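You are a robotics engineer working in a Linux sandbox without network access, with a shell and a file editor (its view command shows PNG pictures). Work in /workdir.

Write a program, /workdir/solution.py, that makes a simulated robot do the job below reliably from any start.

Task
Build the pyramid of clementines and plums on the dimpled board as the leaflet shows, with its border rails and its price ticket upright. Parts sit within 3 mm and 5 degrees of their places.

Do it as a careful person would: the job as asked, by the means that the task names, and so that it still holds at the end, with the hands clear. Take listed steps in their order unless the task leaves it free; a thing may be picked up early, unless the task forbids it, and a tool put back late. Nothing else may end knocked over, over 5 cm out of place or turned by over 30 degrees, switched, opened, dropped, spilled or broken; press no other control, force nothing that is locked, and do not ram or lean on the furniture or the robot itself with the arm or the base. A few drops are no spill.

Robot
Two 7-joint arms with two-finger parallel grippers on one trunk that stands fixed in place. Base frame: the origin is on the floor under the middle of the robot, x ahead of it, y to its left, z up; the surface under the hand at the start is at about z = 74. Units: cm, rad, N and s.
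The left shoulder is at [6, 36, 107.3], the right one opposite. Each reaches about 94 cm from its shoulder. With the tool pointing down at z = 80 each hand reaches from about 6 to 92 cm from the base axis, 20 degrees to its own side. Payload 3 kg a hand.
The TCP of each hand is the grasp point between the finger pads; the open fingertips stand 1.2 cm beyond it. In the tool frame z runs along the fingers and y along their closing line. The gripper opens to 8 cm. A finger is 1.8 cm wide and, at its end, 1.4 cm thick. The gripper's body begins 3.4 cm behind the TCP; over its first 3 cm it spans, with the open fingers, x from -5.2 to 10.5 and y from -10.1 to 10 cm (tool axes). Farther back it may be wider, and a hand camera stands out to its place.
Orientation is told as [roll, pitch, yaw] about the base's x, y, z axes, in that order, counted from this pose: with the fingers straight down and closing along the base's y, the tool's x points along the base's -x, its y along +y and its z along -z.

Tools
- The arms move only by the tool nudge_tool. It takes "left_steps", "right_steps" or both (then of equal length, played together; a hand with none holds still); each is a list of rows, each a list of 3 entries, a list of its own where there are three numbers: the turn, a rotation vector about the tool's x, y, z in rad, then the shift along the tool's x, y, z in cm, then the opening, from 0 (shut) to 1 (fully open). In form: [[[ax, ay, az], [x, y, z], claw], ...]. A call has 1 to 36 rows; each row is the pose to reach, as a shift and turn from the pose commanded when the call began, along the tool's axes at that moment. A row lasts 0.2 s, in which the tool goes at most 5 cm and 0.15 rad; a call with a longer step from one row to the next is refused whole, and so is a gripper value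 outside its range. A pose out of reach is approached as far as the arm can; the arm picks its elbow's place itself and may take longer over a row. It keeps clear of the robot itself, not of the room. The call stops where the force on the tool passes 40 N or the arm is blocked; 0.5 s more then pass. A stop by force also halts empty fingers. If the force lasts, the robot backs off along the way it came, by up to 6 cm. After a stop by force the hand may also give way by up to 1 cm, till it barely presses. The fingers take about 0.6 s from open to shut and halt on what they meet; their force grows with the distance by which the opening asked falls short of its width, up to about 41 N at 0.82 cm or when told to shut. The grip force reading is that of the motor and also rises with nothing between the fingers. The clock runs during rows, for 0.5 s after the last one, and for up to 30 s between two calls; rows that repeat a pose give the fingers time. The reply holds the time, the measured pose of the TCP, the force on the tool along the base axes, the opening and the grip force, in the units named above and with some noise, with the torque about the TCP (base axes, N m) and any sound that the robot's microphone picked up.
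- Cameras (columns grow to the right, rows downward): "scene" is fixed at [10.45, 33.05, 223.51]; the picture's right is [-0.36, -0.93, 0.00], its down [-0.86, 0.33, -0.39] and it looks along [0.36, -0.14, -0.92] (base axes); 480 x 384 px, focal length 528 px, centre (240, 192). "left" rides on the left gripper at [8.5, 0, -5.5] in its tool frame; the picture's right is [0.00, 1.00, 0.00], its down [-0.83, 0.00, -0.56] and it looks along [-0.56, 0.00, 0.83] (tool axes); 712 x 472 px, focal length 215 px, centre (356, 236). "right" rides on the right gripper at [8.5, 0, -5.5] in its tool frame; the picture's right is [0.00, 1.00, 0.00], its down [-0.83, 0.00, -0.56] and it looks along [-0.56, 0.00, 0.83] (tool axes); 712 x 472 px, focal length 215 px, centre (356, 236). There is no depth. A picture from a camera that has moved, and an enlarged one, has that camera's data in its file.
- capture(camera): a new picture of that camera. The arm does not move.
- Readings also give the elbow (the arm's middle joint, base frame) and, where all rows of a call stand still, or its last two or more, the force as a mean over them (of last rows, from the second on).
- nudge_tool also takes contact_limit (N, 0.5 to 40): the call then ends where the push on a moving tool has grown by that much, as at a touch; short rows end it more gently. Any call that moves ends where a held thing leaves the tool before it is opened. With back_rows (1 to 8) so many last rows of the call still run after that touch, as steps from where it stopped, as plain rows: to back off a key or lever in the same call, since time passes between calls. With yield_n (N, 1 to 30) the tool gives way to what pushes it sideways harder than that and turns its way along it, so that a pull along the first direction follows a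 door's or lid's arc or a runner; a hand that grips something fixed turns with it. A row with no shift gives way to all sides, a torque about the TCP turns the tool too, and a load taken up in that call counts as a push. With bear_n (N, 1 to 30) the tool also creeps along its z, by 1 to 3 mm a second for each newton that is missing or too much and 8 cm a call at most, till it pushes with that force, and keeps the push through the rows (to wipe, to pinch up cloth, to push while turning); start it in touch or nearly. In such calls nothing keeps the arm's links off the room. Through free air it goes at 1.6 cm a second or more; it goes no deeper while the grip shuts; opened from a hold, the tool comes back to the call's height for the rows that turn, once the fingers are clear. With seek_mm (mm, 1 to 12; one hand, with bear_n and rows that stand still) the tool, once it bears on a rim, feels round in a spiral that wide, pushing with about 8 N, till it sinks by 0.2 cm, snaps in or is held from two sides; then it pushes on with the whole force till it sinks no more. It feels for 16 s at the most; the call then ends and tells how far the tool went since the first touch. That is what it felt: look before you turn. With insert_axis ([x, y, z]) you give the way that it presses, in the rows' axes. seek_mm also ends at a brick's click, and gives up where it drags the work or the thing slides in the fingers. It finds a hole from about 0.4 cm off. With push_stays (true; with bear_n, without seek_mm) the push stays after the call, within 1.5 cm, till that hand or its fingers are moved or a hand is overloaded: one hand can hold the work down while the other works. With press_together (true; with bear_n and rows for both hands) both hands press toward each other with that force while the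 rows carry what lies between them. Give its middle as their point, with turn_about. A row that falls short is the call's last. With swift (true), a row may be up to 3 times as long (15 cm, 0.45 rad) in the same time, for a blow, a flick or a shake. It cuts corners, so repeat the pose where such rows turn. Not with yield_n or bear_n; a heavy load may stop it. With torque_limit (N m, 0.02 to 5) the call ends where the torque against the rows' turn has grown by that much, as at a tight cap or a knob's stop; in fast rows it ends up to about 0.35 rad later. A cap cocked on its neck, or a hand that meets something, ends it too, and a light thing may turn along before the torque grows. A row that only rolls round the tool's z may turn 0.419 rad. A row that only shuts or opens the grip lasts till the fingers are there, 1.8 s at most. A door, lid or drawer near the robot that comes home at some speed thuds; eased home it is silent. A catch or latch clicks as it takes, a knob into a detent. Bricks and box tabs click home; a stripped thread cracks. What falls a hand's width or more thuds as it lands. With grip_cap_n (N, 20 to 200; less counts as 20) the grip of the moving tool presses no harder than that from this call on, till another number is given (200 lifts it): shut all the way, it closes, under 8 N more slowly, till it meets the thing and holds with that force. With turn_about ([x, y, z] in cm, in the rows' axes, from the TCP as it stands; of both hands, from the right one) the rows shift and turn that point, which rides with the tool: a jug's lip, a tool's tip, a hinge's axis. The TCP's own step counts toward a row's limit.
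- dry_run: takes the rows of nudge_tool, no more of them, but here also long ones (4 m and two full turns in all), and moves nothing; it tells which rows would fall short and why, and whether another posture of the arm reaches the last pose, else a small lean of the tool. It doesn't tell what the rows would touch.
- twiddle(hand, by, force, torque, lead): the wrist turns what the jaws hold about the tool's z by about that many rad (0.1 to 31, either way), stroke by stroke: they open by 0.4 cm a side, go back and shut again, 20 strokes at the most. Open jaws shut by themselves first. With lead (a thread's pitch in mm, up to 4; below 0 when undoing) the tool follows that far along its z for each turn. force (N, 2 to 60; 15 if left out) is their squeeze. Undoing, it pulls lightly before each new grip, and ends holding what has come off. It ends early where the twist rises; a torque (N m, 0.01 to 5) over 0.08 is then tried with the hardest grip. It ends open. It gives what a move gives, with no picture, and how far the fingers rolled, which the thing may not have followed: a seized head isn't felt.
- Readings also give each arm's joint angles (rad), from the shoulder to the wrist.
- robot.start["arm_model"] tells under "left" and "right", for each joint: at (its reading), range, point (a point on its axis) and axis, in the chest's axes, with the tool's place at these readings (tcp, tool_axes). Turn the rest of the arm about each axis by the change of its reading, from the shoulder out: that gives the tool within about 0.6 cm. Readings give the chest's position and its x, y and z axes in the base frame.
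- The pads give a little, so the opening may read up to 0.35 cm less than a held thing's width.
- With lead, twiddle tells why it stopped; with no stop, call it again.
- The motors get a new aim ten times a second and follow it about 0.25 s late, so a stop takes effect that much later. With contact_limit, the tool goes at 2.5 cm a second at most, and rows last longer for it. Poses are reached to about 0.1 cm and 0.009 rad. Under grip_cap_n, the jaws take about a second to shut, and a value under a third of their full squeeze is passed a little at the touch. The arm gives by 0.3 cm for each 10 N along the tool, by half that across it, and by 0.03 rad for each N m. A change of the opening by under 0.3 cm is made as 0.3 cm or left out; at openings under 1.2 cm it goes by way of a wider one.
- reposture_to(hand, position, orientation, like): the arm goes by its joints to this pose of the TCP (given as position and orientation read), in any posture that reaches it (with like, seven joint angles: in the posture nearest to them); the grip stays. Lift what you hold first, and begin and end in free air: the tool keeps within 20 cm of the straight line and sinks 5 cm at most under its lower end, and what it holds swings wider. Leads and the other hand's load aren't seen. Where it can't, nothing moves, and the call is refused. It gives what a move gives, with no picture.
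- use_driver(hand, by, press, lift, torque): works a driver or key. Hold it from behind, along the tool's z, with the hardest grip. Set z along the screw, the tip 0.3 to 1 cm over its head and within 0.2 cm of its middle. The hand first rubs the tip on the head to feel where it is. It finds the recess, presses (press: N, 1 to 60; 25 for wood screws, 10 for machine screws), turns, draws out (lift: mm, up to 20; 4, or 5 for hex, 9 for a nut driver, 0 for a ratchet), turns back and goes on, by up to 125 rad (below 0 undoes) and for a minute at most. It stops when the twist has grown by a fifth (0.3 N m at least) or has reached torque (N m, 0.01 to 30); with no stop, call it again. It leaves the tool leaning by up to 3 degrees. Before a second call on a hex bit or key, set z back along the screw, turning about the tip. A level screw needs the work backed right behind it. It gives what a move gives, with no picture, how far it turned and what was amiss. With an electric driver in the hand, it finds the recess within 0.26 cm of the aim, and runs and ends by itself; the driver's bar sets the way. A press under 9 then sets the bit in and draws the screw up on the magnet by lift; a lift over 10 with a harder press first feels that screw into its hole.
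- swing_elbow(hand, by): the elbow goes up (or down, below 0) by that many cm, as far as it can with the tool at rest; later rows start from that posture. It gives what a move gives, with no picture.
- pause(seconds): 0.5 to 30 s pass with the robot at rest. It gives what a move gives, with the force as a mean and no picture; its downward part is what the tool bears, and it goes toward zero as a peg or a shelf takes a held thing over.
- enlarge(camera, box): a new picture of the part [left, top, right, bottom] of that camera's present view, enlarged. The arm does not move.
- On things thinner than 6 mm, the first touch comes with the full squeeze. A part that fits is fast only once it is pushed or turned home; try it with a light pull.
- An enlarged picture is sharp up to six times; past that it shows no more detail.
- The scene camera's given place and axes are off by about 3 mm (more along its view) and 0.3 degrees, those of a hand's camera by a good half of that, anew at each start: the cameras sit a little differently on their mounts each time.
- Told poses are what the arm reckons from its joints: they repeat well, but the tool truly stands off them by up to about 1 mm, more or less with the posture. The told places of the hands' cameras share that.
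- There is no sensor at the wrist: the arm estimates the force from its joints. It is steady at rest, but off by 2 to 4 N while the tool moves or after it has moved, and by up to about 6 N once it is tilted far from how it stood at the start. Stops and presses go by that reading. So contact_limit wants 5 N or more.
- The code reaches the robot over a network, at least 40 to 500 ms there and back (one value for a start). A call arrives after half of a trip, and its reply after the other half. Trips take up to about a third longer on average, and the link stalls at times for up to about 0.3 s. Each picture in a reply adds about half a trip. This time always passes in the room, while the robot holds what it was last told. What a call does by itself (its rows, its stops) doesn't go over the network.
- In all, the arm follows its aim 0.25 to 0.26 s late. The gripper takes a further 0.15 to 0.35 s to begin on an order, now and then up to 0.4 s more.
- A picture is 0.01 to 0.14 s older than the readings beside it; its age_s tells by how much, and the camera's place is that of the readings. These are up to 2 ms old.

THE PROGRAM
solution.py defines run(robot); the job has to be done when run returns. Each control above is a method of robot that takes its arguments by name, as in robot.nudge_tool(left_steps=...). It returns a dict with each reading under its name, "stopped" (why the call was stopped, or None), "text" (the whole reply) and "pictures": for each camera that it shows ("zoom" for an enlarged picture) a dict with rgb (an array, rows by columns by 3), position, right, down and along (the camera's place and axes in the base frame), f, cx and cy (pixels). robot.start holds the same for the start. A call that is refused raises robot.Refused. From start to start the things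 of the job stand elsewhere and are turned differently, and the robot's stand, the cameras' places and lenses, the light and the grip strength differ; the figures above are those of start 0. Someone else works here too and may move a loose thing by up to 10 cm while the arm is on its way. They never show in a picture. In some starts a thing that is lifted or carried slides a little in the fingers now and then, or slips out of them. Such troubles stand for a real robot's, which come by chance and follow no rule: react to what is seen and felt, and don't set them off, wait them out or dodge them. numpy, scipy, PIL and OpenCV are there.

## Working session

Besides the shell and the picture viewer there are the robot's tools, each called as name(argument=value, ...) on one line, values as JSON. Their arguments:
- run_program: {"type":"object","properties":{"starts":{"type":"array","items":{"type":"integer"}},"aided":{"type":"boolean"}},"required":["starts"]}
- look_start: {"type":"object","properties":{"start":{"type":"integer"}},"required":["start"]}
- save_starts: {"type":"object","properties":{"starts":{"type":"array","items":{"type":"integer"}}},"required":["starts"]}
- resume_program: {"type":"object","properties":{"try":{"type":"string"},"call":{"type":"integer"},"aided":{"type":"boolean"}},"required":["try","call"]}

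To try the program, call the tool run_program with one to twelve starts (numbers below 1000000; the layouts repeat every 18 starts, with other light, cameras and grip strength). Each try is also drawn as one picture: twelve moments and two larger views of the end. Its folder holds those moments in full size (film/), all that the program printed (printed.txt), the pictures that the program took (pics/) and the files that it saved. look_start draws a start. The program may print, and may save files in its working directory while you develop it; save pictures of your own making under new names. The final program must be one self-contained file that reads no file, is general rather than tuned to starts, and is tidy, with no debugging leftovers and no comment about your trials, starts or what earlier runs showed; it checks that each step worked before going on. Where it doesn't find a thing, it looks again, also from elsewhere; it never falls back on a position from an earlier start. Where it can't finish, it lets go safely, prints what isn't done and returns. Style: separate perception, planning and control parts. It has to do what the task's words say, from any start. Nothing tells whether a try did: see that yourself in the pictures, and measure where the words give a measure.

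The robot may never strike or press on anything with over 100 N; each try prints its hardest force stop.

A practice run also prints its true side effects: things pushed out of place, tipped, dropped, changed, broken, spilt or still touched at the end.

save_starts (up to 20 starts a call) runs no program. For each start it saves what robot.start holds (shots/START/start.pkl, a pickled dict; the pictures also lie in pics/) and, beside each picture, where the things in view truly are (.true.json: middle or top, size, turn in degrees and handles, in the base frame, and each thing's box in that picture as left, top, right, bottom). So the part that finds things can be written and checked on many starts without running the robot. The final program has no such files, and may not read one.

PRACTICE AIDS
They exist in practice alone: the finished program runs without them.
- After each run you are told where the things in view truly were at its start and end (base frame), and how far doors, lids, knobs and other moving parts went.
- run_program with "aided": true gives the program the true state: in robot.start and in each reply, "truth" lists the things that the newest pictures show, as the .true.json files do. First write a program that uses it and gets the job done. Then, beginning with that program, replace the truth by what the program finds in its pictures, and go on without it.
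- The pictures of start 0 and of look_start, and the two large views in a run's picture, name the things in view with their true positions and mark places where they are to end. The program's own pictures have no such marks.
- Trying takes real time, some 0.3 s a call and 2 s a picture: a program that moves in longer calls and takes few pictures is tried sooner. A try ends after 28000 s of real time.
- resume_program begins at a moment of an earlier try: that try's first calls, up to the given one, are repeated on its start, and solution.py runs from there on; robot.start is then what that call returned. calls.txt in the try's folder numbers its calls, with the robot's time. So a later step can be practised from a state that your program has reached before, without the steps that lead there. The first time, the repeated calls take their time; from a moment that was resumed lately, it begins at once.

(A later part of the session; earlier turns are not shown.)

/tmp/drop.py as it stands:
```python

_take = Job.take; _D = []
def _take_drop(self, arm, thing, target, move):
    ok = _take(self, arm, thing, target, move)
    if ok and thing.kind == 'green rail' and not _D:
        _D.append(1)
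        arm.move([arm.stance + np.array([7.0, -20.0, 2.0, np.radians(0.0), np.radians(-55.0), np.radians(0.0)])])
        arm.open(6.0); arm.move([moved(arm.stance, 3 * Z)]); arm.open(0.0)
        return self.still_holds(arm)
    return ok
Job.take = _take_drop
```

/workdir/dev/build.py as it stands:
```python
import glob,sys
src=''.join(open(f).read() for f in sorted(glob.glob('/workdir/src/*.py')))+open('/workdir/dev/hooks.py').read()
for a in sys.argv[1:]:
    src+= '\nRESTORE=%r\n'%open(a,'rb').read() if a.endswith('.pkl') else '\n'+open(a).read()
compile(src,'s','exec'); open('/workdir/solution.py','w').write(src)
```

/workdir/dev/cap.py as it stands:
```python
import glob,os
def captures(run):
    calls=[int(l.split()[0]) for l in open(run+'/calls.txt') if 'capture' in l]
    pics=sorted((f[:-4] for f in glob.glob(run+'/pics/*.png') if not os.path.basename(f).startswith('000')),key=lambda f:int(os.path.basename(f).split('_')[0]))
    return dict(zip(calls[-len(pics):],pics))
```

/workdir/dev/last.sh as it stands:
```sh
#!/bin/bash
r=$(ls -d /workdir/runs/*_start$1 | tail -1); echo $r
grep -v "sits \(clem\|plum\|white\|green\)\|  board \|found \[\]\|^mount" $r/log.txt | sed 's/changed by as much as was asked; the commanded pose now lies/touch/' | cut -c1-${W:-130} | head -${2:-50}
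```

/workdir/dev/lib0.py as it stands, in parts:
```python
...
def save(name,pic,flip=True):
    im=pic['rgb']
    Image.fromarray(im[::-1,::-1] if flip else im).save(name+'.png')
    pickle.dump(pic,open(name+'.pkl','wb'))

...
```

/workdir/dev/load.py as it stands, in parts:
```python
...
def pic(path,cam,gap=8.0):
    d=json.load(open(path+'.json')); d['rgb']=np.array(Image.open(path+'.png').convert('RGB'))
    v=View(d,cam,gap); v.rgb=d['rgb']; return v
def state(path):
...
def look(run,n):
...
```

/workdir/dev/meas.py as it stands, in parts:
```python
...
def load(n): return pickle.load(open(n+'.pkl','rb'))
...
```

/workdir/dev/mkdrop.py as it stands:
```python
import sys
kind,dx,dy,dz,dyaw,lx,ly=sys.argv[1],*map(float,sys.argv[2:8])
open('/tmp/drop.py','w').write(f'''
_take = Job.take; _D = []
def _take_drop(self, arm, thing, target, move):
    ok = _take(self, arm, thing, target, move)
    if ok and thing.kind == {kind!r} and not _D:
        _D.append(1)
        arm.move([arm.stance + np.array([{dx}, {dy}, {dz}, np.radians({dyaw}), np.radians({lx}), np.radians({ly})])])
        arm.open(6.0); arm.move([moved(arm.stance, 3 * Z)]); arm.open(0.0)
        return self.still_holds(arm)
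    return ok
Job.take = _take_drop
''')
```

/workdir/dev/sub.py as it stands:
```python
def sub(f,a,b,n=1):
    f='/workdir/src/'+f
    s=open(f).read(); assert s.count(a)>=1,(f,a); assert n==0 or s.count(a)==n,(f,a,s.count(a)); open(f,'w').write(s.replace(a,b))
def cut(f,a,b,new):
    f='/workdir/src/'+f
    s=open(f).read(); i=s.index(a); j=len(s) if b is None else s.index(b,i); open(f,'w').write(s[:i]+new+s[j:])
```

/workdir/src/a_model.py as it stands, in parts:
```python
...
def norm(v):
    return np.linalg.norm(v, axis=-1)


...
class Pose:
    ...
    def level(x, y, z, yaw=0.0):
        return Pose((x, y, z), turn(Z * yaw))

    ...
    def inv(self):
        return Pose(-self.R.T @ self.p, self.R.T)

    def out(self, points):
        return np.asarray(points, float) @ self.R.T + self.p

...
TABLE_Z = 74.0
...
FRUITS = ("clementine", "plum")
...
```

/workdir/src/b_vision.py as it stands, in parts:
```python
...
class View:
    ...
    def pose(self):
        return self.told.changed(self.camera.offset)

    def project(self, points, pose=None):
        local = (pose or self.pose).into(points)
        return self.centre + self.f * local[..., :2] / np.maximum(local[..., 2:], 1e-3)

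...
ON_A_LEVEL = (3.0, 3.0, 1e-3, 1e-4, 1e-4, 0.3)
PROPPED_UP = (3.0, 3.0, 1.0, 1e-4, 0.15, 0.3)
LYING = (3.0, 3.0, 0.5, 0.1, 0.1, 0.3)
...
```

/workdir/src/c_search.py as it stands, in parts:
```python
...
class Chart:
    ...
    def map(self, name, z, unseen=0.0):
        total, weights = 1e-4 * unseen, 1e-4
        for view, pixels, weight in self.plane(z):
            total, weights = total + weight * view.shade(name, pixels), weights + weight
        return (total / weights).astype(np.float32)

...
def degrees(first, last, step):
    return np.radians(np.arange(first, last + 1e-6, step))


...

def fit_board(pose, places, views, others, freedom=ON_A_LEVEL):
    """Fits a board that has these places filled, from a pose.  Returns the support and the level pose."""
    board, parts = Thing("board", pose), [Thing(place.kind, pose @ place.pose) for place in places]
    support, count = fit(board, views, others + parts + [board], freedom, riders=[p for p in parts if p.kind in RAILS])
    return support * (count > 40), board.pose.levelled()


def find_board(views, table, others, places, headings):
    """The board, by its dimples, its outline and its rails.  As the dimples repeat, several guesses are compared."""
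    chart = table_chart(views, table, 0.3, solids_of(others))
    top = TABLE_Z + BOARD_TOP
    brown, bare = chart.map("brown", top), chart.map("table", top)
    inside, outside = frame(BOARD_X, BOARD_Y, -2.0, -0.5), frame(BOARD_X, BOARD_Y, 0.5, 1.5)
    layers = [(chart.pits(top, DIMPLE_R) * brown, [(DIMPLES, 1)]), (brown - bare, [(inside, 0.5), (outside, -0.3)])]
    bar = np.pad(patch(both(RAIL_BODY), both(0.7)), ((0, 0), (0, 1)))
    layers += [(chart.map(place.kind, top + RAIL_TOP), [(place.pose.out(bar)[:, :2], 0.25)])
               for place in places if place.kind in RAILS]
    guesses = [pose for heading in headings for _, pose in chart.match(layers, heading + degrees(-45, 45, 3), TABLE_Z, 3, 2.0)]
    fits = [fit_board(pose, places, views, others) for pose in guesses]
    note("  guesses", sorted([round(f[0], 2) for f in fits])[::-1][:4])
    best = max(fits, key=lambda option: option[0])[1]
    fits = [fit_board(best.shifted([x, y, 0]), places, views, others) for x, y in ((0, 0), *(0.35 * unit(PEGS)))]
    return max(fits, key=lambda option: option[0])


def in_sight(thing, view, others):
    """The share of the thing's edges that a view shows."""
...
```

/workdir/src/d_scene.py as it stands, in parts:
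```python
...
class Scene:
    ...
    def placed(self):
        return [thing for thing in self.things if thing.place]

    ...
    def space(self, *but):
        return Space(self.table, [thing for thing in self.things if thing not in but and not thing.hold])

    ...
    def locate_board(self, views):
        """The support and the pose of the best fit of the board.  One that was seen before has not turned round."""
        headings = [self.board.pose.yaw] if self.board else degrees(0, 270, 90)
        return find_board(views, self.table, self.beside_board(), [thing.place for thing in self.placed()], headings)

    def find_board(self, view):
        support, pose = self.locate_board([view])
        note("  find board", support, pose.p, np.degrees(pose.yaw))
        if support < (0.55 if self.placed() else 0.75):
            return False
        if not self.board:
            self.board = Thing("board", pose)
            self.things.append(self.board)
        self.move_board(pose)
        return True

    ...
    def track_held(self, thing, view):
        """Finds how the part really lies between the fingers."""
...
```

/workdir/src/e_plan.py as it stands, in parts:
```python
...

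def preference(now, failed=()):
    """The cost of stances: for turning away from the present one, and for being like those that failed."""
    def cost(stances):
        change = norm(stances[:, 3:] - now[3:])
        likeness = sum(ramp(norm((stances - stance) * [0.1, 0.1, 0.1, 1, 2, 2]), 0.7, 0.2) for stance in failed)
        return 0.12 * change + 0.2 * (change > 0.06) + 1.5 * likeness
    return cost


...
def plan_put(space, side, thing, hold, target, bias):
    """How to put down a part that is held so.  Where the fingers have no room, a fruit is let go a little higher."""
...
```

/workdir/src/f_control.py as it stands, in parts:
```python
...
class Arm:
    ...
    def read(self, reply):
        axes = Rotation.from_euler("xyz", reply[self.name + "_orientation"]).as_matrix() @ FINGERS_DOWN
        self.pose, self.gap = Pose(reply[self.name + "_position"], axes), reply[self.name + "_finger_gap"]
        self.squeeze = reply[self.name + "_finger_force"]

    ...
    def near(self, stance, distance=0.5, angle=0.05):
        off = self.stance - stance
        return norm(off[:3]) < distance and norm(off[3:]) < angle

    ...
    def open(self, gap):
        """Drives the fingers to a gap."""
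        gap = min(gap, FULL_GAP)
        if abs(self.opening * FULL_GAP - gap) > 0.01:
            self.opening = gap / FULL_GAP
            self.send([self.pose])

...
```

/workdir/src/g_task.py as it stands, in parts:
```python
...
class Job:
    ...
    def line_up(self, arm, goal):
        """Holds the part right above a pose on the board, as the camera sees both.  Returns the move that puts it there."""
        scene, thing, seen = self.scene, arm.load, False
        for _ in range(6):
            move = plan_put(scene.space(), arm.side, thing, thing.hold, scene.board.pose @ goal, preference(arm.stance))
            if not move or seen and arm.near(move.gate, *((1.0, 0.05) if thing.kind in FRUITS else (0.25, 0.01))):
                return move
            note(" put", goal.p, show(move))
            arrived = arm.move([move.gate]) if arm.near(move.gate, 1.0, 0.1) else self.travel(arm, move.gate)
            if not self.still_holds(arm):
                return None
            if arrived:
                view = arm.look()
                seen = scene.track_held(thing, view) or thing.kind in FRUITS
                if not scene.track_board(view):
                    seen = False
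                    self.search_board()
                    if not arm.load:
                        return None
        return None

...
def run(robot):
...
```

View /tmp/b.png

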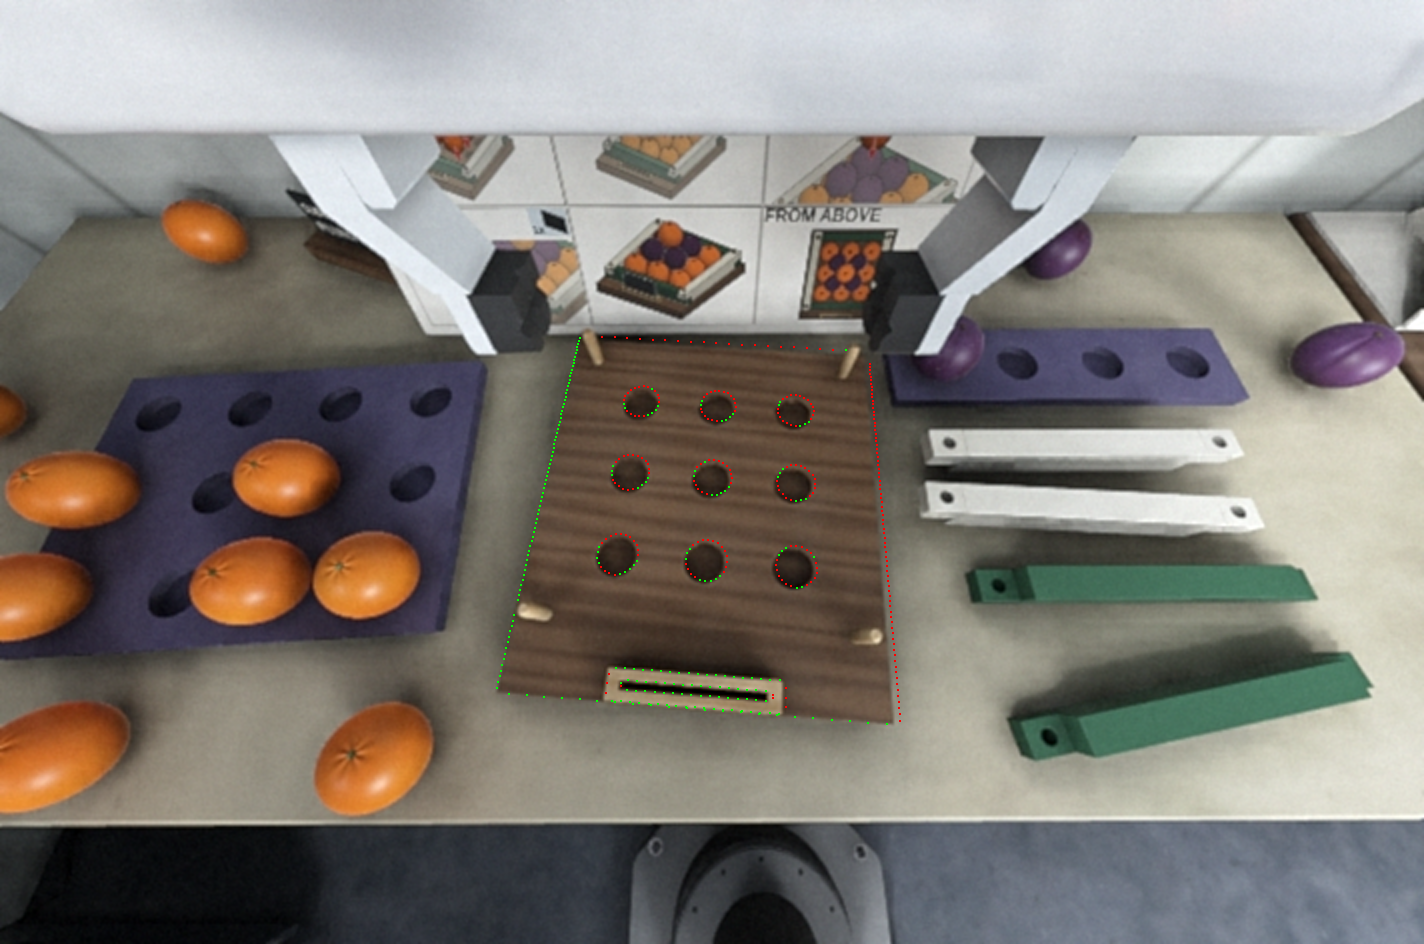

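```bash
cd /workdir && cat > /tmp/e.py <<'E'
exec(open('/workdir/dev/sub.py').read())
sub('b_vision.py','''PROPPED_UP =''','''NEAR_A_LEVEL = (3.0, 3.0, 0.3, 0.006, 0.006, 0.3)
PROPPED_UP =''')
sub('c_search.py','def fit_board(pose, places, views, others, freedom=ON_A_LEVEL):','def fit_board(pose, places, views, others, freedom=NEAR_A_LEVEL):')
sub('c_search.py','''    """The board, by its dimples, its outline and its rails.  As the dimples repeat, several guesses are compared."""''',
'''    """The board, by its dimples, its outline and its rails.  As the dimples repeat, several guesses are compared.
    They may leave the table's level a little, as the camera need not be calibrated yet."""''')
sub('c_search.py','''    return max(fits, key=lambda option: option[0])


def in_sight''','''    support, pose = max(fits, key=lambda option: option[0])
    return support, Pose.level(*pose.p[:2], TABLE_Z, pose.yaw)


def in_sight''')
sub('d_scene.py','if support < (0.55 if self.placed() else 0.75):','if support < (0.55 if self.placed() else 0.85):')
E
python3 /tmp/e.py; cat > dev/t_board2.py <<'E'
exec(open('/workdir/dev/load.py').read())
import sys,os,re; sys.path.insert(0,'/workdir/dev')
from cap import captures
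from multiprocessing import Pool
def note(*a): pass
def one(run):
    S=sorted(glob.glob(run+'/state_*.pkl'))
    if not S or int(S[0][-7:-4])>45: return
    s,cams=state(S[0]); C=captures(run); out=[]
    for c in cams.values(): c.offset=np.zeros(6)
    ref=s.board.pose; s.board=None; s.things=[s.leaflet]
    V=[pic(p,cams['left' if 'left' in p else 'right']) for n,p in sorted(C.items())[:5]]
    for vs in (V[:4],V[4:]):
        sup,p=s.locate_board(vs); o=ref.inv()@p
        out.append('%.2f %.1f %.0f'%(sup,norm(o.p),np.degrees(o.yaw)))
    return run[-7:]+' '+' | '.join(out)
R=[r for p in sys.argv[1:] for r in sorted(glob.glob('/workdir/runs/'+p+'*'))]
for i,r in enumerate(filter(None,Pool(2).imap(one,R))): print(r,end='\n' if i%3==2 else '   ')
E
python3 dev/t_board2.py 034 028 026
```

```text
start45 0.84 0.5 -0 | 0.97 0.4 -0   start46 0.83 0.4 -0 | 1.00 0.3 -0   start47 0.93 0.1 0 | 0.97 0.2 0
start48 0.88 0.2 0 | 1.00 0.2 0   start49 0.98 0.3 -0 | 1.00 0.3 -0   start50 0.79 0.2 0 | 0.98 0.1 -0
start51 0.90 0.3 0 | 0.98 0.3 0   start53 0.99 0.2 -0 | 0.98 0.2 -0   start55 0.81 0.4 0 | 0.97 0.4 0
start56 0.97 0.2 0 | 0.99 0.3 0   start57 0.97 0.2 -0 | 0.99 0.3 -0   start62 0.96 0.3 0 | 1.00 0.1 -0
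start30 0.96 0.1 -0 | 0.98 0.2 -1   start35 0.63 0.4 -0 | 0.99 0.2 -0   start36 0.85 0.2 0 | 1.00 0.2 0
start39 0.88 0.1 0 | 1.00 0.4 -0   start40 0.92 0.1 -0 | 0.99 0.1 -0   start41 0.95 0.2 -0 | 1.00 0.1 -0
start42 0.83 0.5 -0 | 1.00 0.3 -0   start43 0.98 0.2 -0 | 1.00 0.0 -0   start44 0.88 0.4 -0 | 1.00 0.2 0
start52 0.97 0.2 -0 | 1.00 0.1 -0   start27 0.80 0.1 0 | 1.00 0.2 1   start31 0.96 0.2 0 | 0.99 0.1 -0
start32 0.96 0.4 0 | 0.98 0.4 0   start33 0.85 0.2 0 | 1.00 0.2 0   start34 0.95 0.2 -0 | 0.98 0.2 -0
start37 0.94 0.2 0 | 0.91 0.1 0   start38 0.71 0.4 0 | 1.00 0.3 -0   
```

```bash
cd /workdir && sed -i 's/(0.55 if self.placed() else 0.85)/(0.55 if self.placed() else 0.8)/' src/d_scene.py && awk -F'[][ ]' '($2>=383 && $2<=431) || ($2>=100 && $2<=125)' runs/034_start55/log.txt | grep -v "  board" | sed 's/changed by as much as was asked; the commanded pose now lies/touch/' | cut -c1-170; awk -F'[][ ]' '$2>=60 && $2<=80' runs/034_start50/log.txt | sed 's/changed by as much as was asked; the commanded pose now lies/touch/' | cut -c1-170
```

```text
[102 231]   gripped 1.93 30.3 [ 0.03 -0.02  0.02]
[103 232]  put [9.4 0.  2.2] [69.5  14.1  78.99] yaw 91 lean [-0. 12.] gap 2.7 hold [-0.89  0.    3.05] cost 0.62
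[107 238]   held 0.82 [-0.03 -0.08 -0.04] [ 0.02 -0.02  0.  ]
[107 238]  put [9.4 0.  2.2] [69.65 14.21 79.07] yaw 90 lean [-0. 12.] gap 2.7 hold [-0.85 -0.08  3.09] cost 0.71
[109 240]   held 0.82 [ 0.02 -0.02  0.02] [ 0.01 -0.05  0.01]
[111 244]    ! right touch [] off [-0.01  0.1   1.57] F [-2.2, -0.6, 0.1] gap 1.93
[112 244]   lowered [-0.    0.06  1.57]
[113 248]  put [ 9.48 -0.    2.2 ] [69.73 14.21 79.05] yaw 90 lean [-0. 12.] gap 2.7 hold [-0.87 -0.1   3.07] cost 0.79
[115 249]   held 0.83 [ 0.   -0.01 -0.04] [0.01 0.09 0.12]
[118 256]   held 0.96 [-0.17 -0.01  0.13] [-0.   -0.36 -0.13]
[118 256]   seated [-0.1   0.01  0.08] 0.43
[121 259]   sits white rail 0.94 1.0 0.25 0.23
[121 259] == placed 4 setbacks 0 missing 0
[121 259]  seize clementine [58.49 33.96 77.57] yaw -45 lean [0. 0.] gap 7.2 hold [0.  0.  0.5] cost 0.29
[383 775]   held 0.68 [ 0.07  0.15 -0.24] [ 0.02  0.74 -0.02]
[383 775]  put [  0.  -12.8   2.4] [61.13  2.72 81.27] yaw -179 lean [-2.  0.] gap 2.2 hold [-0.56  0.08  4.81] cost 0.03
[385 777]   held 1.0 [0.03 0.01 0.21] [-0.09 -1.42  0.01]
[385 777]  put [  0.  -12.8   2.4] [61.05  2.74 81.09] yaw -179 lean [-0.  0.] gap 2.2 hold [-0.59  0.09  4.6 ] cost 0.41
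[387 778]   held 0.97 [-0.13  0.01  0.1 ] [0.11 0.36 0.17]
[391 800]    ! left touch [] off [0.08 0.13 1.21] F [0.0, 0.5, 0.0] gap 0.34
[400 816]   sits white rail 0.54 0.9 0.05 0.07
[400 816] == placed 18 setbacks 1 missing 0
[400 816]  seize ticket [83.15 50.01 80.51] yaw -80 lean [  1. -10.] gap 2.3 hold [-0.37  0.    4.84] cost 4.76
[405 846]   loose ticket 0.72 True [-0.11 -0.13  0.  ]
[407 851]   gripped 0.32 30.3 [-0.03  0.03  0.04]
[408 852]  put [  0.  -12.8   2.4] [59.22  2.65 81.2 ] yaw 0 lean [10.  0.] gap 2.2 hold [-0.37  0.    4.84] cost 0.42
[412 866]   held 1.0 [ 0.39 -0.08 -0.51] [ 0.04 -8.96  0.12]
[412 866]  put [  0.  -12.8   2.4] [59.62  2.76 81.85] yaw 0 lean [ 1. -0.] gap 2.2 hold [-0.66 -0.08  5.41] cost 0.22
[414 868]   held 1.0 [-0.01  0.04 -0.02] [ 0.06 -0.21  0.05]
[417 873]   held 0.94 [-0.17 -0.01  0.1 ] [-0.02  0.59 -0.04]
[417 873]   seated [-0.12  0.02  0.19] 0.62
[424 880]   lean 0.22
[424 880]   sits ticket 0.96 0.97 0.01 0.37
[424 880] == placed 19 setbacks 0 missing 0
[429 888]   sits white rail 0.55 0.91 0.04 0.04
[429 888]   sits ticket 1.0 0.77 0.06 0.26
[61 142]   gripped 1.94 38.2 [ 0.01  0.06 -0.04]
[62 143]  put [-9.4  0.   2.2] [48.13 -0.84 78.64] yaw 178 lean [0. 0.] gap 2.7 hold [-1.5   0.    2.45] cost 0.38
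[65 149]   held 1.0 [ 0.06  0.07 -0.01] [-0.02  0.16 -0.08]
[67 155]    ! right touch [] off [-0.02  0.12  0.94] F [-0.4, 2.5, 0.0] gap 1.94
[68 155]   lowered [0.02 0.06 0.98]
[69 158]  put [-9.32 -0.    2.2 ] [48.18 -0.68 78.64] yaw 178 lean [-0. -0.] gap 2.7 hold [-1.56  0.07  2.46] cost 0.00
[71 159]   held 0.98 [-0.2   0.   -0.13] [-0.01  3.65 -0.1 ]
[71 159]  put [-9.32 -0.    2.2 ] [48.19 -0.67 78.66] yaw 178 lean [-4.  0.] gap 2.7 hold [-1.35  0.07  2.58] cost 0.21
[73 161]   held 1.0 [0.03 0.02 0.01] [-0.01 -0.02 -0.01]
[76 168]   held 1.0 [-0.   -0.    0.04] [ 0.   -0.59  0.08]
[76 168]   seated [-0.1   0.02  0.06] 0.54
[79 172]   sits white rail 1.0 0.96 0.07 0.1
[79 172] == placed 3 setbacks 0 missing 0
[79 172]  seize white rail [ 58.22 -21.5   76.8 ] yaw 87 lean [ 0. -0.] gap 4.0 hold [-1.5  0.   2.8] cost 0.97
```

```bash
cd /workdir && awk -F'[][ ]' '($2>=360 && $2<=392)' runs/034_start55/log.txt | sed 's/changed by as much as was asked; the commanded pose now lies/touch/' | cut -c1-170; cat > /tmp/t6.py <<'E'
exec(open('/workdir/dev/load.py').read())
import sys
def note(*a): pass
run=sys.argv[1]; ims=[]
for n in map(int,sys.argv[2:]):
    s,v=look(run,n)
    tk=[t for t in s.things if t.kind=='ticket'][0]
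    s.track_held(tk,v)
    k=3; x0,y0,w,h=306,225,100,200
    im=cv2.resize(v.rgb[y0:y0+h,x0:x0+w],None,fx=k,fy=k,interpolation=cv2.INTER_CUBIC); im=np.clip(im*1.6,0,255).astype(np.uint8)
    for p in v.project(tk.pose.out([(x,y,z) for x in (-4,4) for y in (-.45,-.4,-.35,.35,.4,.45) for z in (0,5)])):
        q=np.round((p+.5-[x0,y0])*k-.5).astype(int)
        if q.min()>=0: im[q[1]:q[1]+2,q[0]:q[0]+2]=(0,255,0)
    ims.append(im[::-1,::-1])
Image.fromarray(np.hstack(ims)).save('/tmp/b.png')
E
python3 /tmp/t6.py 034_start55 374 379 381 383 385
```

```text
[361 715] == placed 18 setbacks 0 missing 0
[361 715]  seize ticket [83.36 50.68 79.3 ] yaw -82 lean [0. 0.] gap 2.3 hold [-1.2  0.   4.7] cost 4.98
[366 740]   loose ticket 0.66 True [-0.25 -0.79  0.  ]
[369 747]   gripped 0.34 30.4 [-0.02 -0.01 -0.04]
[370 748]  put [  0.  -12.8   2.4] [59.15  2.65 81.13] yaw 0 lean [0. 0.] gap 2.2 hold [-1.2  0.   4.7] cost 0.45
[374 762]   held 1.0 [-0.6  -0.04  0.09] [0.07 0.61 0.04]
[374 762]  put [  0.  -12.8   2.4] [59.75  2.73 81.04] yaw 0 lean [ 1. -0.] gap 2.2 hold [-0.6  -0.04  4.61] cost 0.42
[376 763]   held 1.0 [-0.12 -0.03  0.05] [0.19 0.36 0.04]
[376 763]  put [  0.  -12.8   2.4] [60.95  2.61 80.98] yaw -179 lean [-1.  0.] gap 2.2 hold [-0.49 -0.07  4.56] cost 0.58
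[381 774]   held 0.4 [-0.04 -0.07 -0.2 ] [0.06 1.61 0.04]
[381 774]   board 0.81 [ 0.1  -0.07  0.03] -0.11
[381 774]  put [  0.  -12.8   2.4] [61.02  2.54 81.02] yaw -179 lean [-1.  0.] gap 2.2 hold [-0.49 -0.07  4.56] cost 0.00
[383 775]   held 0.68 [ 0.07  0.15 -0.24] [ 0.02  0.74 -0.02]
[383 775]  put [  0.  -12.8   2.4] [61.13  2.72 81.27] yaw -179 lean [-2.  0.] gap 2.2 hold [-0.56  0.08  4.81] cost 0.03
[385 777]   held 1.0 [0.03 0.01 0.21] [-0.09 -1.42  0.01]
[385 777]   board 0.85 [0.   0.01 0.02] -0.02
[385 777]  put [  0.  -12.8   2.4] [61.05  2.74 81.09] yaw -179 lean [-0.  0.] gap 2.2 hold [-0.59  0.09  4.6 ] cost 0.41
[387 778]   held 0.97 [-0.13  0.01  0.1 ] [0.11 0.36 0.17]
[391 800]    ! left touch [] off [0.08 0.13 1.21] F [0.0, 0.5, 0.0] gap 0.34
```

View /tmp/b.png

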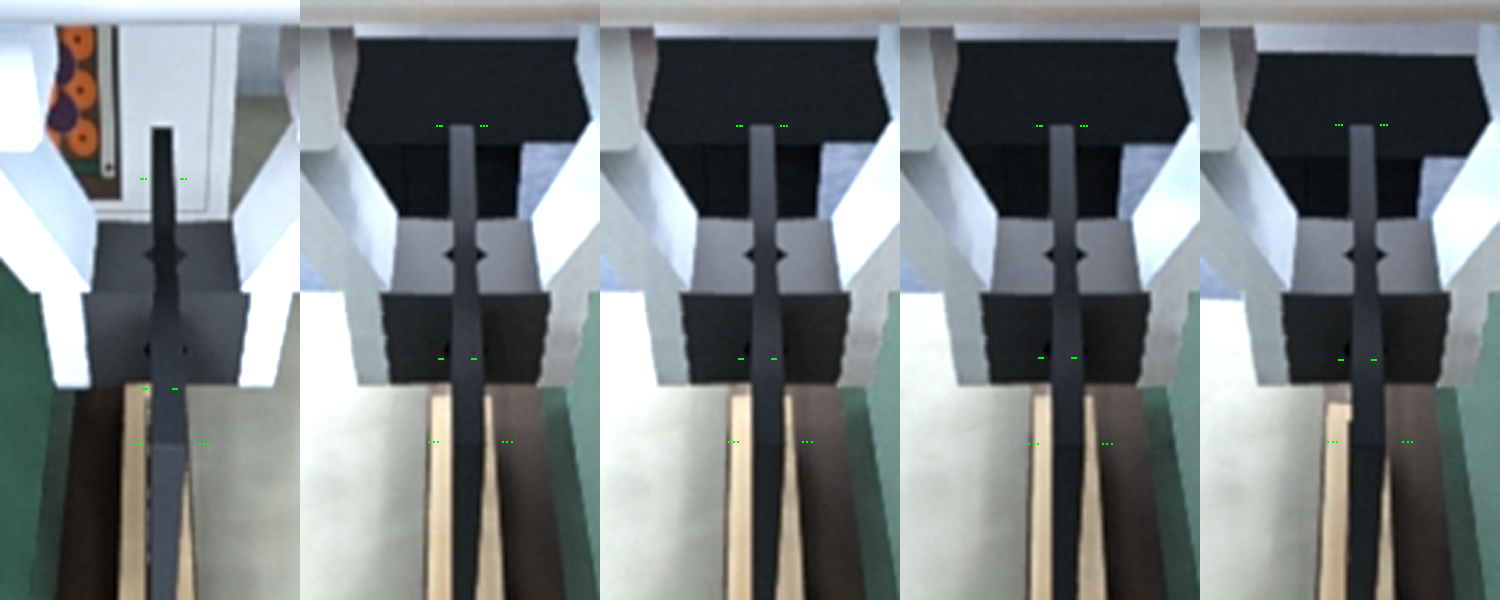

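```bash
cd /workdir && cat > /tmp/e.py <<'E'
exec(open('/workdir/dev/sub.py').read())
sub('g_task.py','''        for _ in range(6):
            move = plan_put(scene.space(), arm.side, thing, thing.hold, scene.board.pose @ goal, preference(arm.stance))
            if not move or seen and arm.near(move.gate, *((1.0, 0.05) if thing.kind in FRUITS else (0.25, 0.01))):
                return move
''','''        for looks in range(7):
            bias, slack = preference(arm.stance, weight=4 if seen else 1), 4 if thing.kind in FRUITS else max(looks - 1, 1)
            move = plan_put(scene.space(), arm.side, thing, thing.hold, scene.board.pose @ goal, bias)
            if not move or seen and arm.near(move.gate, 0.25 * slack, 0.01 * slack):
                return move
''')
sub('e_plan.py','def preference(now, failed=()):','def preference(now, failed=(), weight=1):')
sub('e_plan.py','return 0.12 * change + 0.2 * (change > 0.06) + 1.5 * likeness','return weight * 0.12 * change + 0.2 * (change > 0.06) + 1.5 * likeness')
E
python3 /tmp/e.py; grep -E "seize (clem|plum)|== placed" runs/034_start49/log.txt | cut -c1-120 | sed -n '5,12p;22,30p'; grep survey runs/034_start49/log.txt
```

```text
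[89 190] == placed 4 setbacks 0 missing 0
[89 190]  seize clementine [38.43 28.53 76.87] yaw 0 lean [0. 0.] gap 7.2 hold [0.  0.  0.5] cost 0.32
[106 223] == placed 5 setbacks 0 missing 0
[106 223]  seize clementine [53.72 30.87 77.68] yaw 0 lean [0. 0.] gap 7.2 hold [0.  0.  0.5] cost 0.21
[121 248] == placed 6 setbacks 0 missing 0
[121 248]  seize clementine [39.11 39.76 77.05] yaw -75 lean [0. 0.] gap 7.2 hold [0.  0.  0.5] cost 0.53
[137 276] == placed 7 setbacks 0 missing 0
[137 276]  seize clementine [60.43 51.32 77.7 ] yaw -75 lean [0. 0.] gap 7.2 hold [0.  0.  0.5] cost 0.21
[220 439]  seize clementine [41.98 61.34 77.04] yaw 45 lean [0. 0.] gap 7.2 hold [0.  0.  0.5] cost 0.21
[239 476] == placed 13 setbacks 0 missing 0
[239 476]  seize plum [ 63.92 -16.43  77.63] yaw 45 lean [0. 0.] gap 7.2 hold [0.  0.  0.5] cost 0.29
[253 509] == placed 14 setbacks 0 missing 0
[253 509]  seize plum [ 63.78 -23.21  77.72] yaw 0 lean [0. 0.] gap 7.2 hold [0.  0.  0.5] cost 0.21
[268 538] == placed 15 setbacks 0 missing 0
[268 538]  seize plum [ 76.   -18.56  76.79] yaw -29 lean [0. 0.] gap 7.2 hold [0.  0.  0.5] cost 0.50
[285 580] == placed 16 setbacks 0 missing 0
[285 580]  seize plum [ 72.99 -35.5   76.88] yaw 0 lean [0. 0.] gap 7.2 hold [0.  0.  0.5] cost 0.21
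[25 61] survey [59.76 11.03 74.  ] [69.17 10.98 74.  ] [51.51 12.13 74.  ] -85.65 missing 0
```

```bash
cd /workdir && python3 dev/mkdrop.py plum -5 4 2 0 0 0 && sed -i 's/arm.open(6.0)/arm.open(7.0)/' /tmp/drop.py && python3 dev/build.py runs/034_start49/state_253.pkl /tmp/drop.py
```

```text
(no output)
```

resume_program(try="034_start49", call=253)

```text
start 49: the program ran to its end; ended at 742 s after 114 calls; force stops 0; side effects: none; picture: runs/036_start49/film.png
truly, at the start (base frame, cm): dimpled display board middle [50.3, 12.2, 76.7], turned -86.0 degrees; green border rail middle [40.6, -15.6, 75.4], turned -87.0 degrees; green border rail middle [46.0, -18.3, 75.4], turned -85.0 degrees; white border rail middle [52.6, -20.4, 75.4], turned -89.0 degrees; white border rail middle [57.4, -18.0, 75.4], turned -90.0 degrees; clementine middle [47.0, 51.3, 77.1], turned -161.0 degrees; clementine middle [37.6, 49.3, 76.4], turned 9.0 degrees; clementine middle [53.7, 63.2, 76.4], turned 28.0 degrees; clementine middle [78.4, 38.7, 76.4], turned 58.0 degrees; clementine middle [42.0, 61.4, 76.4], turned 16.0 degrees; clementine middle [39.3, 39.8, 76.4], turned 23.0 degrees; clementine middle [77.5, 47.8, 76.4], turned -138.0 degrees; clementine middle [53.8, 30.8, 77.1], turned -74.0 degrees; clementine middle [60.5, 51.2, 77.1], turned -73.0 degrees; clementine middle [38.5, 28.5, 76.4], turned -84.0 degrees; plum middle [73.1, -35.2, 76.4], turned 13.0 degrees
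truly, at the end (base frame, cm): dimpled display board middle [50.3, 12.2, 76.7], turned -86.0 degrees; green border rail middle [42.2, 11.5, 77.6], turned -86.0 degrees; green border rail middle [60.9, 13.0, 77.6], turned -85.0 degrees; white border rail middle [50.9, 21.7, 77.6], turned -176.0 degrees; white border rail middle [52.3, 2.9, 77.6], turned -176.0 degrees; clementine middle [46.4, 6.2, 78.3], turned 114.0 degrees; clementine middle [45.5, 17.4, 78.3], turned 80.0 degrees; clementine middle [56.7, 18.3, 78.3], turned 24.0 degrees; clementine middle [51.6, 12.2, 84.4], turned 46.0 degrees; clementine middle [57.5, 7.0, 78.3], turned 20.0 degrees; clementine middle [52.0, 6.6, 78.3], turned 29.0 degrees; clementine middle [51.6, 12.2, 78.3], turned -180.0 degrees; clementine middle [51.1, 17.9, 78.3], turned -143.0 degrees; clementine middle [57.2, 12.7, 78.3], turned -7.0 degrees; clementine middle [46.0, 11.8, 78.3], turned -78.0 degrees; plum middle [54.5, 9.7, 81.3], turned -27.0 degrees
[265 531] lost plum [ 58.72 -19.14  86.64]
The pyramid is built.
SUMMARY 367 calls 742 s
```

```bash
cd /workdir && dev/last.sh 49 60
```

```text
/workdir/runs/036_start49
[253 0] == placed 14 setbacks 0 missing 0
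[253 0]  seize plum [ 63.78 -23.21  77.72] yaw 0 lean [0. 0.] gap 7.2 hold [0.  0.  0.5] cost 0.21
[260 524]   gripped 4.62 12.7 [ 0.04 -0.05  0.03]
[265 531] lost plum [ 58.72 -19.14  86.64]
[266 531] == placed 14 setbacks 1 missing 1
[269 537] found [('plum', [55.0, -8.6, 76.4], 0)]
[269 537]  seize plum [55.02 -8.6  76.87] yaw 0 lean [0. 0.] gap 7.2 hold [0.  0.  0.5] cost 0.22
[274 546]   gripped 4.54 17.3 [-0.    0.07  0.04]
[275 547]  put [ 2.8  -2.8   7.27] [48.94  9.13 81.83] yaw 94 lean [0. 0.] gap 5.6 hold [0.  0.  0.5] cost 0.50
[282 560] == placed 15 setbacks 0 missing 0
[282 560]  seize plum [ 76.03 -18.55  76.78] yaw -29 lean [0. 0.] gap 7.2 hold [0.  0.  0.5] cost 0.54
[289 579]   gripped 4.63 15.0 [ 0.02 -0.04  0.02]
[290 581]  put [-2.8   2.8   7.27] [54.11 15.16 81.85] yaw 4 lean [0. 0.] gap 5.6 hold [0.  0.  0.5] cost 0.37
[299 599] == placed 16 setbacks 0 missing 0
[299 599]  seize plum [ 73.01 -35.5   76.86] yaw 0 lean [0. 0.] gap 7.2 hold [0.  0.  0.5] cost 0.21
[307 616]   gripped 4.59 13.3 [-0.02 -0.01 -0.03]
[308 617]  put [2.8  2.8  7.27] [54.5   9.58 82.46] yaw -40 lean [0. 0.] gap 5.6 hold [0.  0.  0.5] cost 1.07
[315 631] == placed 17 setbacks 0 missing 0
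[315 631]  seize clementine [78.04 39.05 76.93] yaw 18 lean [ 6. -2.] gap 7.9 hold [-0.04 -0.31  0.5 ] cost 1.68
[325 659]   gripped 4.63 17.5 [-0.05  0.01  0.03]
[328 667]  put [ 0.    0.   10.22] [51.48 12.14 84.8 ] yaw 4 lean [0. 0.] gap 5.6 hold [-0.04  0.    0.51] cost 0.34
[336 684] == placed 18 setbacks 0 missing 0
[336 684]  seize ticket [69.19 46.86 79.3 ] yaw -82 lean [-0.  0.] gap 2.3 hold [0.  0.  4.7] cost 0.85
[341 692]   loose ticket 0.92 True [-0.19 -0.06  0.  ]
[344 698]   gripped 0.32 40.1 [0.1  0.06 0.03]
[345 700]  put [  0.  -12.8   2.4] [38.68 11.36 81.13] yaw -85 lean [0. 0.] gap 2.2 hold [0.  0.  4.7] cost 0.29
[349 709]   held 0.99 [-0.05 -0.06 -0.01] [-0.03  0.08  0.09]
[351 714]    ! left touch [] off [ 0.04 -0.05  0.01] F [0.7, -2.4, 1.5] gap 0.32
[353 714]   held 0.94 [-0.21  0.01  0.07] [ 0.02  0.97 -0.02]
[353 714]   seated [-0.12  0.01  0.06] 0.95
[360 724]   lean 1.24
[360 724]   sits ticket 0.9 0.75 0.12 1.24
[360 724] == placed 19 setbacks 0 missing 0
[365 734]   sits ticket 0.71 0.95 0.02 0.09
The pyramid is built.
```

save_starts(starts=[200,201,202,203,204,205,206,207,208,209,210,211,212,213,214,215,216,217,218,219])

```text
shots/200: start.pkl, pics/000_scene.true.json, pics/000_right.true.json, pics/000_left.true.json
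shots/201: start.pkl, pics/000_scene.true.json, pics/000_right.true.json, pics/000_left.true.json
shots/202: start.pkl, pics/000_scene.true.json, pics/000_right.true.json, pics/000_left.true.json
shots/203: start.pkl, pics/000_scene.true.json, pics/000_right.true.json, pics/000_left.true.json
shots/204: start.pkl, pics/000_scene.true.json, pics/000_right.true.json, pics/000_left.true.json
shots/205: start.pkl, pics/000_scene.true.json, pics/000_right.true.json, pics/000_left.true.json
shots/206: start.pkl, pics/000_scene.true.json, pics/000_right.true.json, pics/000_left.true.json
shots/207: start.pkl, pics/000_scene.true.json, pics/000_right.true.json, pics/000_left.true.json
shots/208: start.pkl, pics/000_scene.true.json, pics/000_right.true.json, pics/000_left.true.json
shots/209: start.pkl, pics/000_scene.true.json, pics/000_right.true.json, pics/000_left.true.json
shots/210: start.pkl, pics/000_scene.true.json, pics/000_right.true.json, pics/000_left.true.json
shots/211: start.pkl, pics/000_scene.true.json, pics/000_right.true.json, pics/000_left.true.json
shots/212: start.pkl, pics/000_scene.true.json, pics/000_right.true.json, pics/000_left.true.json
shots/213: start.pkl, pics/000_scene.true.json, pics/000_right.true.json, pics/000_left.true.json
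shots/214: start.pkl, pics/000_scene.true.json, pics/000_right.true.json, pics/000_left.true.json
shots/215: start.pkl, pics/000_scene.true.json, pics/000_right.true.json, pics/000_left.true.json
shots/216: start.pkl, pics/000_scene.true.json, pics/000_right.true.json, pics/000_left.true.json
shots/217: start.pkl, pics/000_scene.true.json, pics/000_right.true.json, pics/000_left.true.json
shots/218: start.pkl, pics/000_scene.true.json, pics/000_right.true.json, pics/000_left.true.json
shots/219: start.pkl, pics/000_scene.true.json, pics/000_right.true.json, pics/000_left.true.json
```

save_starts(starts=[220,221,222,223,224,225,226,227,228,229,230,231,232,233,234,235,236,237,238,239])

```text
shots/220: start.pkl, pics/000_scene.true.json, pics/000_right.true.json, pics/000_left.true.json
shots/221: start.pkl, pics/000_scene.true.json, pics/000_right.true.json, pics/000_left.true.json
shots/222: start.pkl, pics/000_scene.true.json, pics/000_right.true.json, pics/000_left.true.json
shots/223: start.pkl, pics/000_scene.true.json, pics/000_right.true.json, pics/000_left.true.json
shots/224: start.pkl, pics/000_scene.true.json, pics/000_right.true.json, pics/000_left.true.json
shots/225: start.pkl, pics/000_scene.true.json, pics/000_right.true.json, pics/000_left.true.json
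shots/226: start.pkl, pics/000_scene.true.json, pics/000_right.true.json, pics/000_left.true.json
shots/227: start.pkl, pics/000_scene.true.json, pics/000_right.true.json, pics/000_left.true.json
shots/228: start.pkl, pics/000_scene.true.json, pics/000_right.true.json, pics/000_left.true.json
shots/229: start.pkl, pics/000_scene.true.json, pics/000_right.true.json, pics/000_left.true.json
shots/230: start.pkl, pics/000_scene.true.json, pics/000_right.true.json, pics/000_left.true.json
shots/231: start.pkl, pics/000_scene.true.json, pics/000_right.true.json, pics/000_left.true.json
shots/232: start.pkl, pics/000_scene.true.json, pics/000_right.true.json, pics/000_left.true.json
shots/233: start.pkl, pics/000_scene.true.json, pics/000_right.true.json, pics/000_left.true.json
shots/234: start.pkl, pics/000_scene.true.json, pics/000_right.true.json, pics/000_left.true.json
shots/235: start.pkl, pics/000_scene.true.json, pics/000_right.true.json, pics/000_left.true.json
shots/236: start.pkl, pics/000_scene.true.json, pics/000_right.true.json, pics/000_left.true.json
shots/237: start.pkl, pics/000_scene.true.json, pics/000_right.true.json, pics/000_left.true.json
shots/238: start.pkl, pics/000_scene.true.json, pics/000_right.true.json, pics/000_left.true.json
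shots/239: start.pkl, pics/000_scene.true.json, pics/000_right.true.json, pics/000_left.true.json
```

save_starts(starts=[240,241,242,243,244,245,246,247,248,249,250,251,252,253,254,255,256,257,258,259])

```text
shots/240: start.pkl, pics/000_scene.true.json, pics/000_right.true.json, pics/000_left.true.json
shots/241: start.pkl, pics/000_scene.true.json, pics/000_right.true.json, pics/000_left.true.json
shots/242: start.pkl, pics/000_scene.true.json, pics/000_right.true.json, pics/000_left.true.json
shots/243: start.pkl, pics/000_scene.true.json, pics/000_right.true.json, pics/000_left.true.json
shots/244: start.pkl, pics/000_scene.true.json, pics/000_right.true.json, pics/000_left.true.json
shots/245: start.pkl, pics/000_scene.true.json, pics/000_right.true.json, pics/000_left.true.json
shots/246: start.pkl, pics/000_scene.true.json, pics/000_right.true.json, pics/000_left.true.json
shots/247: start.pkl, pics/000_scene.true.json, pics/000_right.true.json, pics/000_left.true.json
shots/248: start.pkl, pics/000_scene.true.json, pics/000_right.true.json, pics/000_left.true.json
shots/249: start.pkl, pics/000_scene.true.json, pics/000_right.true.json, pics/000_left.true.json
shots/250: start.pkl, pics/000_scene.true.json, pics/000_right.true.json, pics/000_left.true.json
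shots/251: start.pkl, pics/000_scene.true.json, pics/000_right.true.json, pics/000_left.true.json
shots/252: start.pkl, pics/000_scene.true.json, pics/000_right.true.json, pics/000_left.true.json
shots/253: start.pkl, pics/000_scene.true.json, pics/000_right.true.json, pics/000_left.true.json
shots/254: start.pkl, pics/000_scene.true.json, pics/000_right.true.json, pics/000_left.true.json
shots/255: start.pkl, pics/000_scene.true.json, pics/000_right.true.json, pics/000_left.true.json
shots/256: start.pkl, pics/000_scene.true.json, pics/000_right.true.json, pics/000_left.true.json
shots/257: start.pkl, pics/000_scene.true.json, pics/000_right.true.json, pics/000_left.true.json
shots/258: start.pkl, pics/000_scene.true.json, pics/000_right.true.json, pics/000_left.true.json
shots/259: start.pkl, pics/000_scene.true.json, pics/000_right.true.json, pics/000_left.true.json
```

```bash
cd /workdir && ls shots | wc -l; ls shots/200/pics; python3 -c "
import json
d=json.load(open('shots/200/pics/000_left.true.json')); print(d.keys()); print([(t['name'],t['centre']) for t in d['things']][:30])"
```

```text
78
000_left.json
000_left.png
000_left.true.json
000_right.json
000_right.png
000_right.true.json
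000_scene.json
000_scene.png
000_scene.true.json
dict_keys(['time_s', 'things'])
[('dimpled display board', [53.3, 8.1, 76.7]), ('green border rail', [38.8, -16.0, 75.4]), ('green border rail', [47.6, -37.1, 75.4]), ('white border rail', [43.1, -15.7, 75.4]), ('white border rail', [50.7, -22.0, 75.4]), ('clementine', [39.5, 53.1, 76.4]), ('clementine', [79.4, 48.2, 76.4]), ('clementine', [48.9, 36.4, 77.1]), ('clementine', [40.0, 28.2, 76.4]), ('clementine', [55.3, 50.1, 77.1]), ('clementine', [55.8, 64.3, 76.4]), ('clementine', [55.5, 36.5, 77.1]), ('clementine', [55.7, 29.7, 77.1]), ('clementine', [74.1, 60.8, 76.4]), ('clementine', [62.2, 43.5, 77.1]), ('plum', [65.3, -9.8, 77.1])]
```

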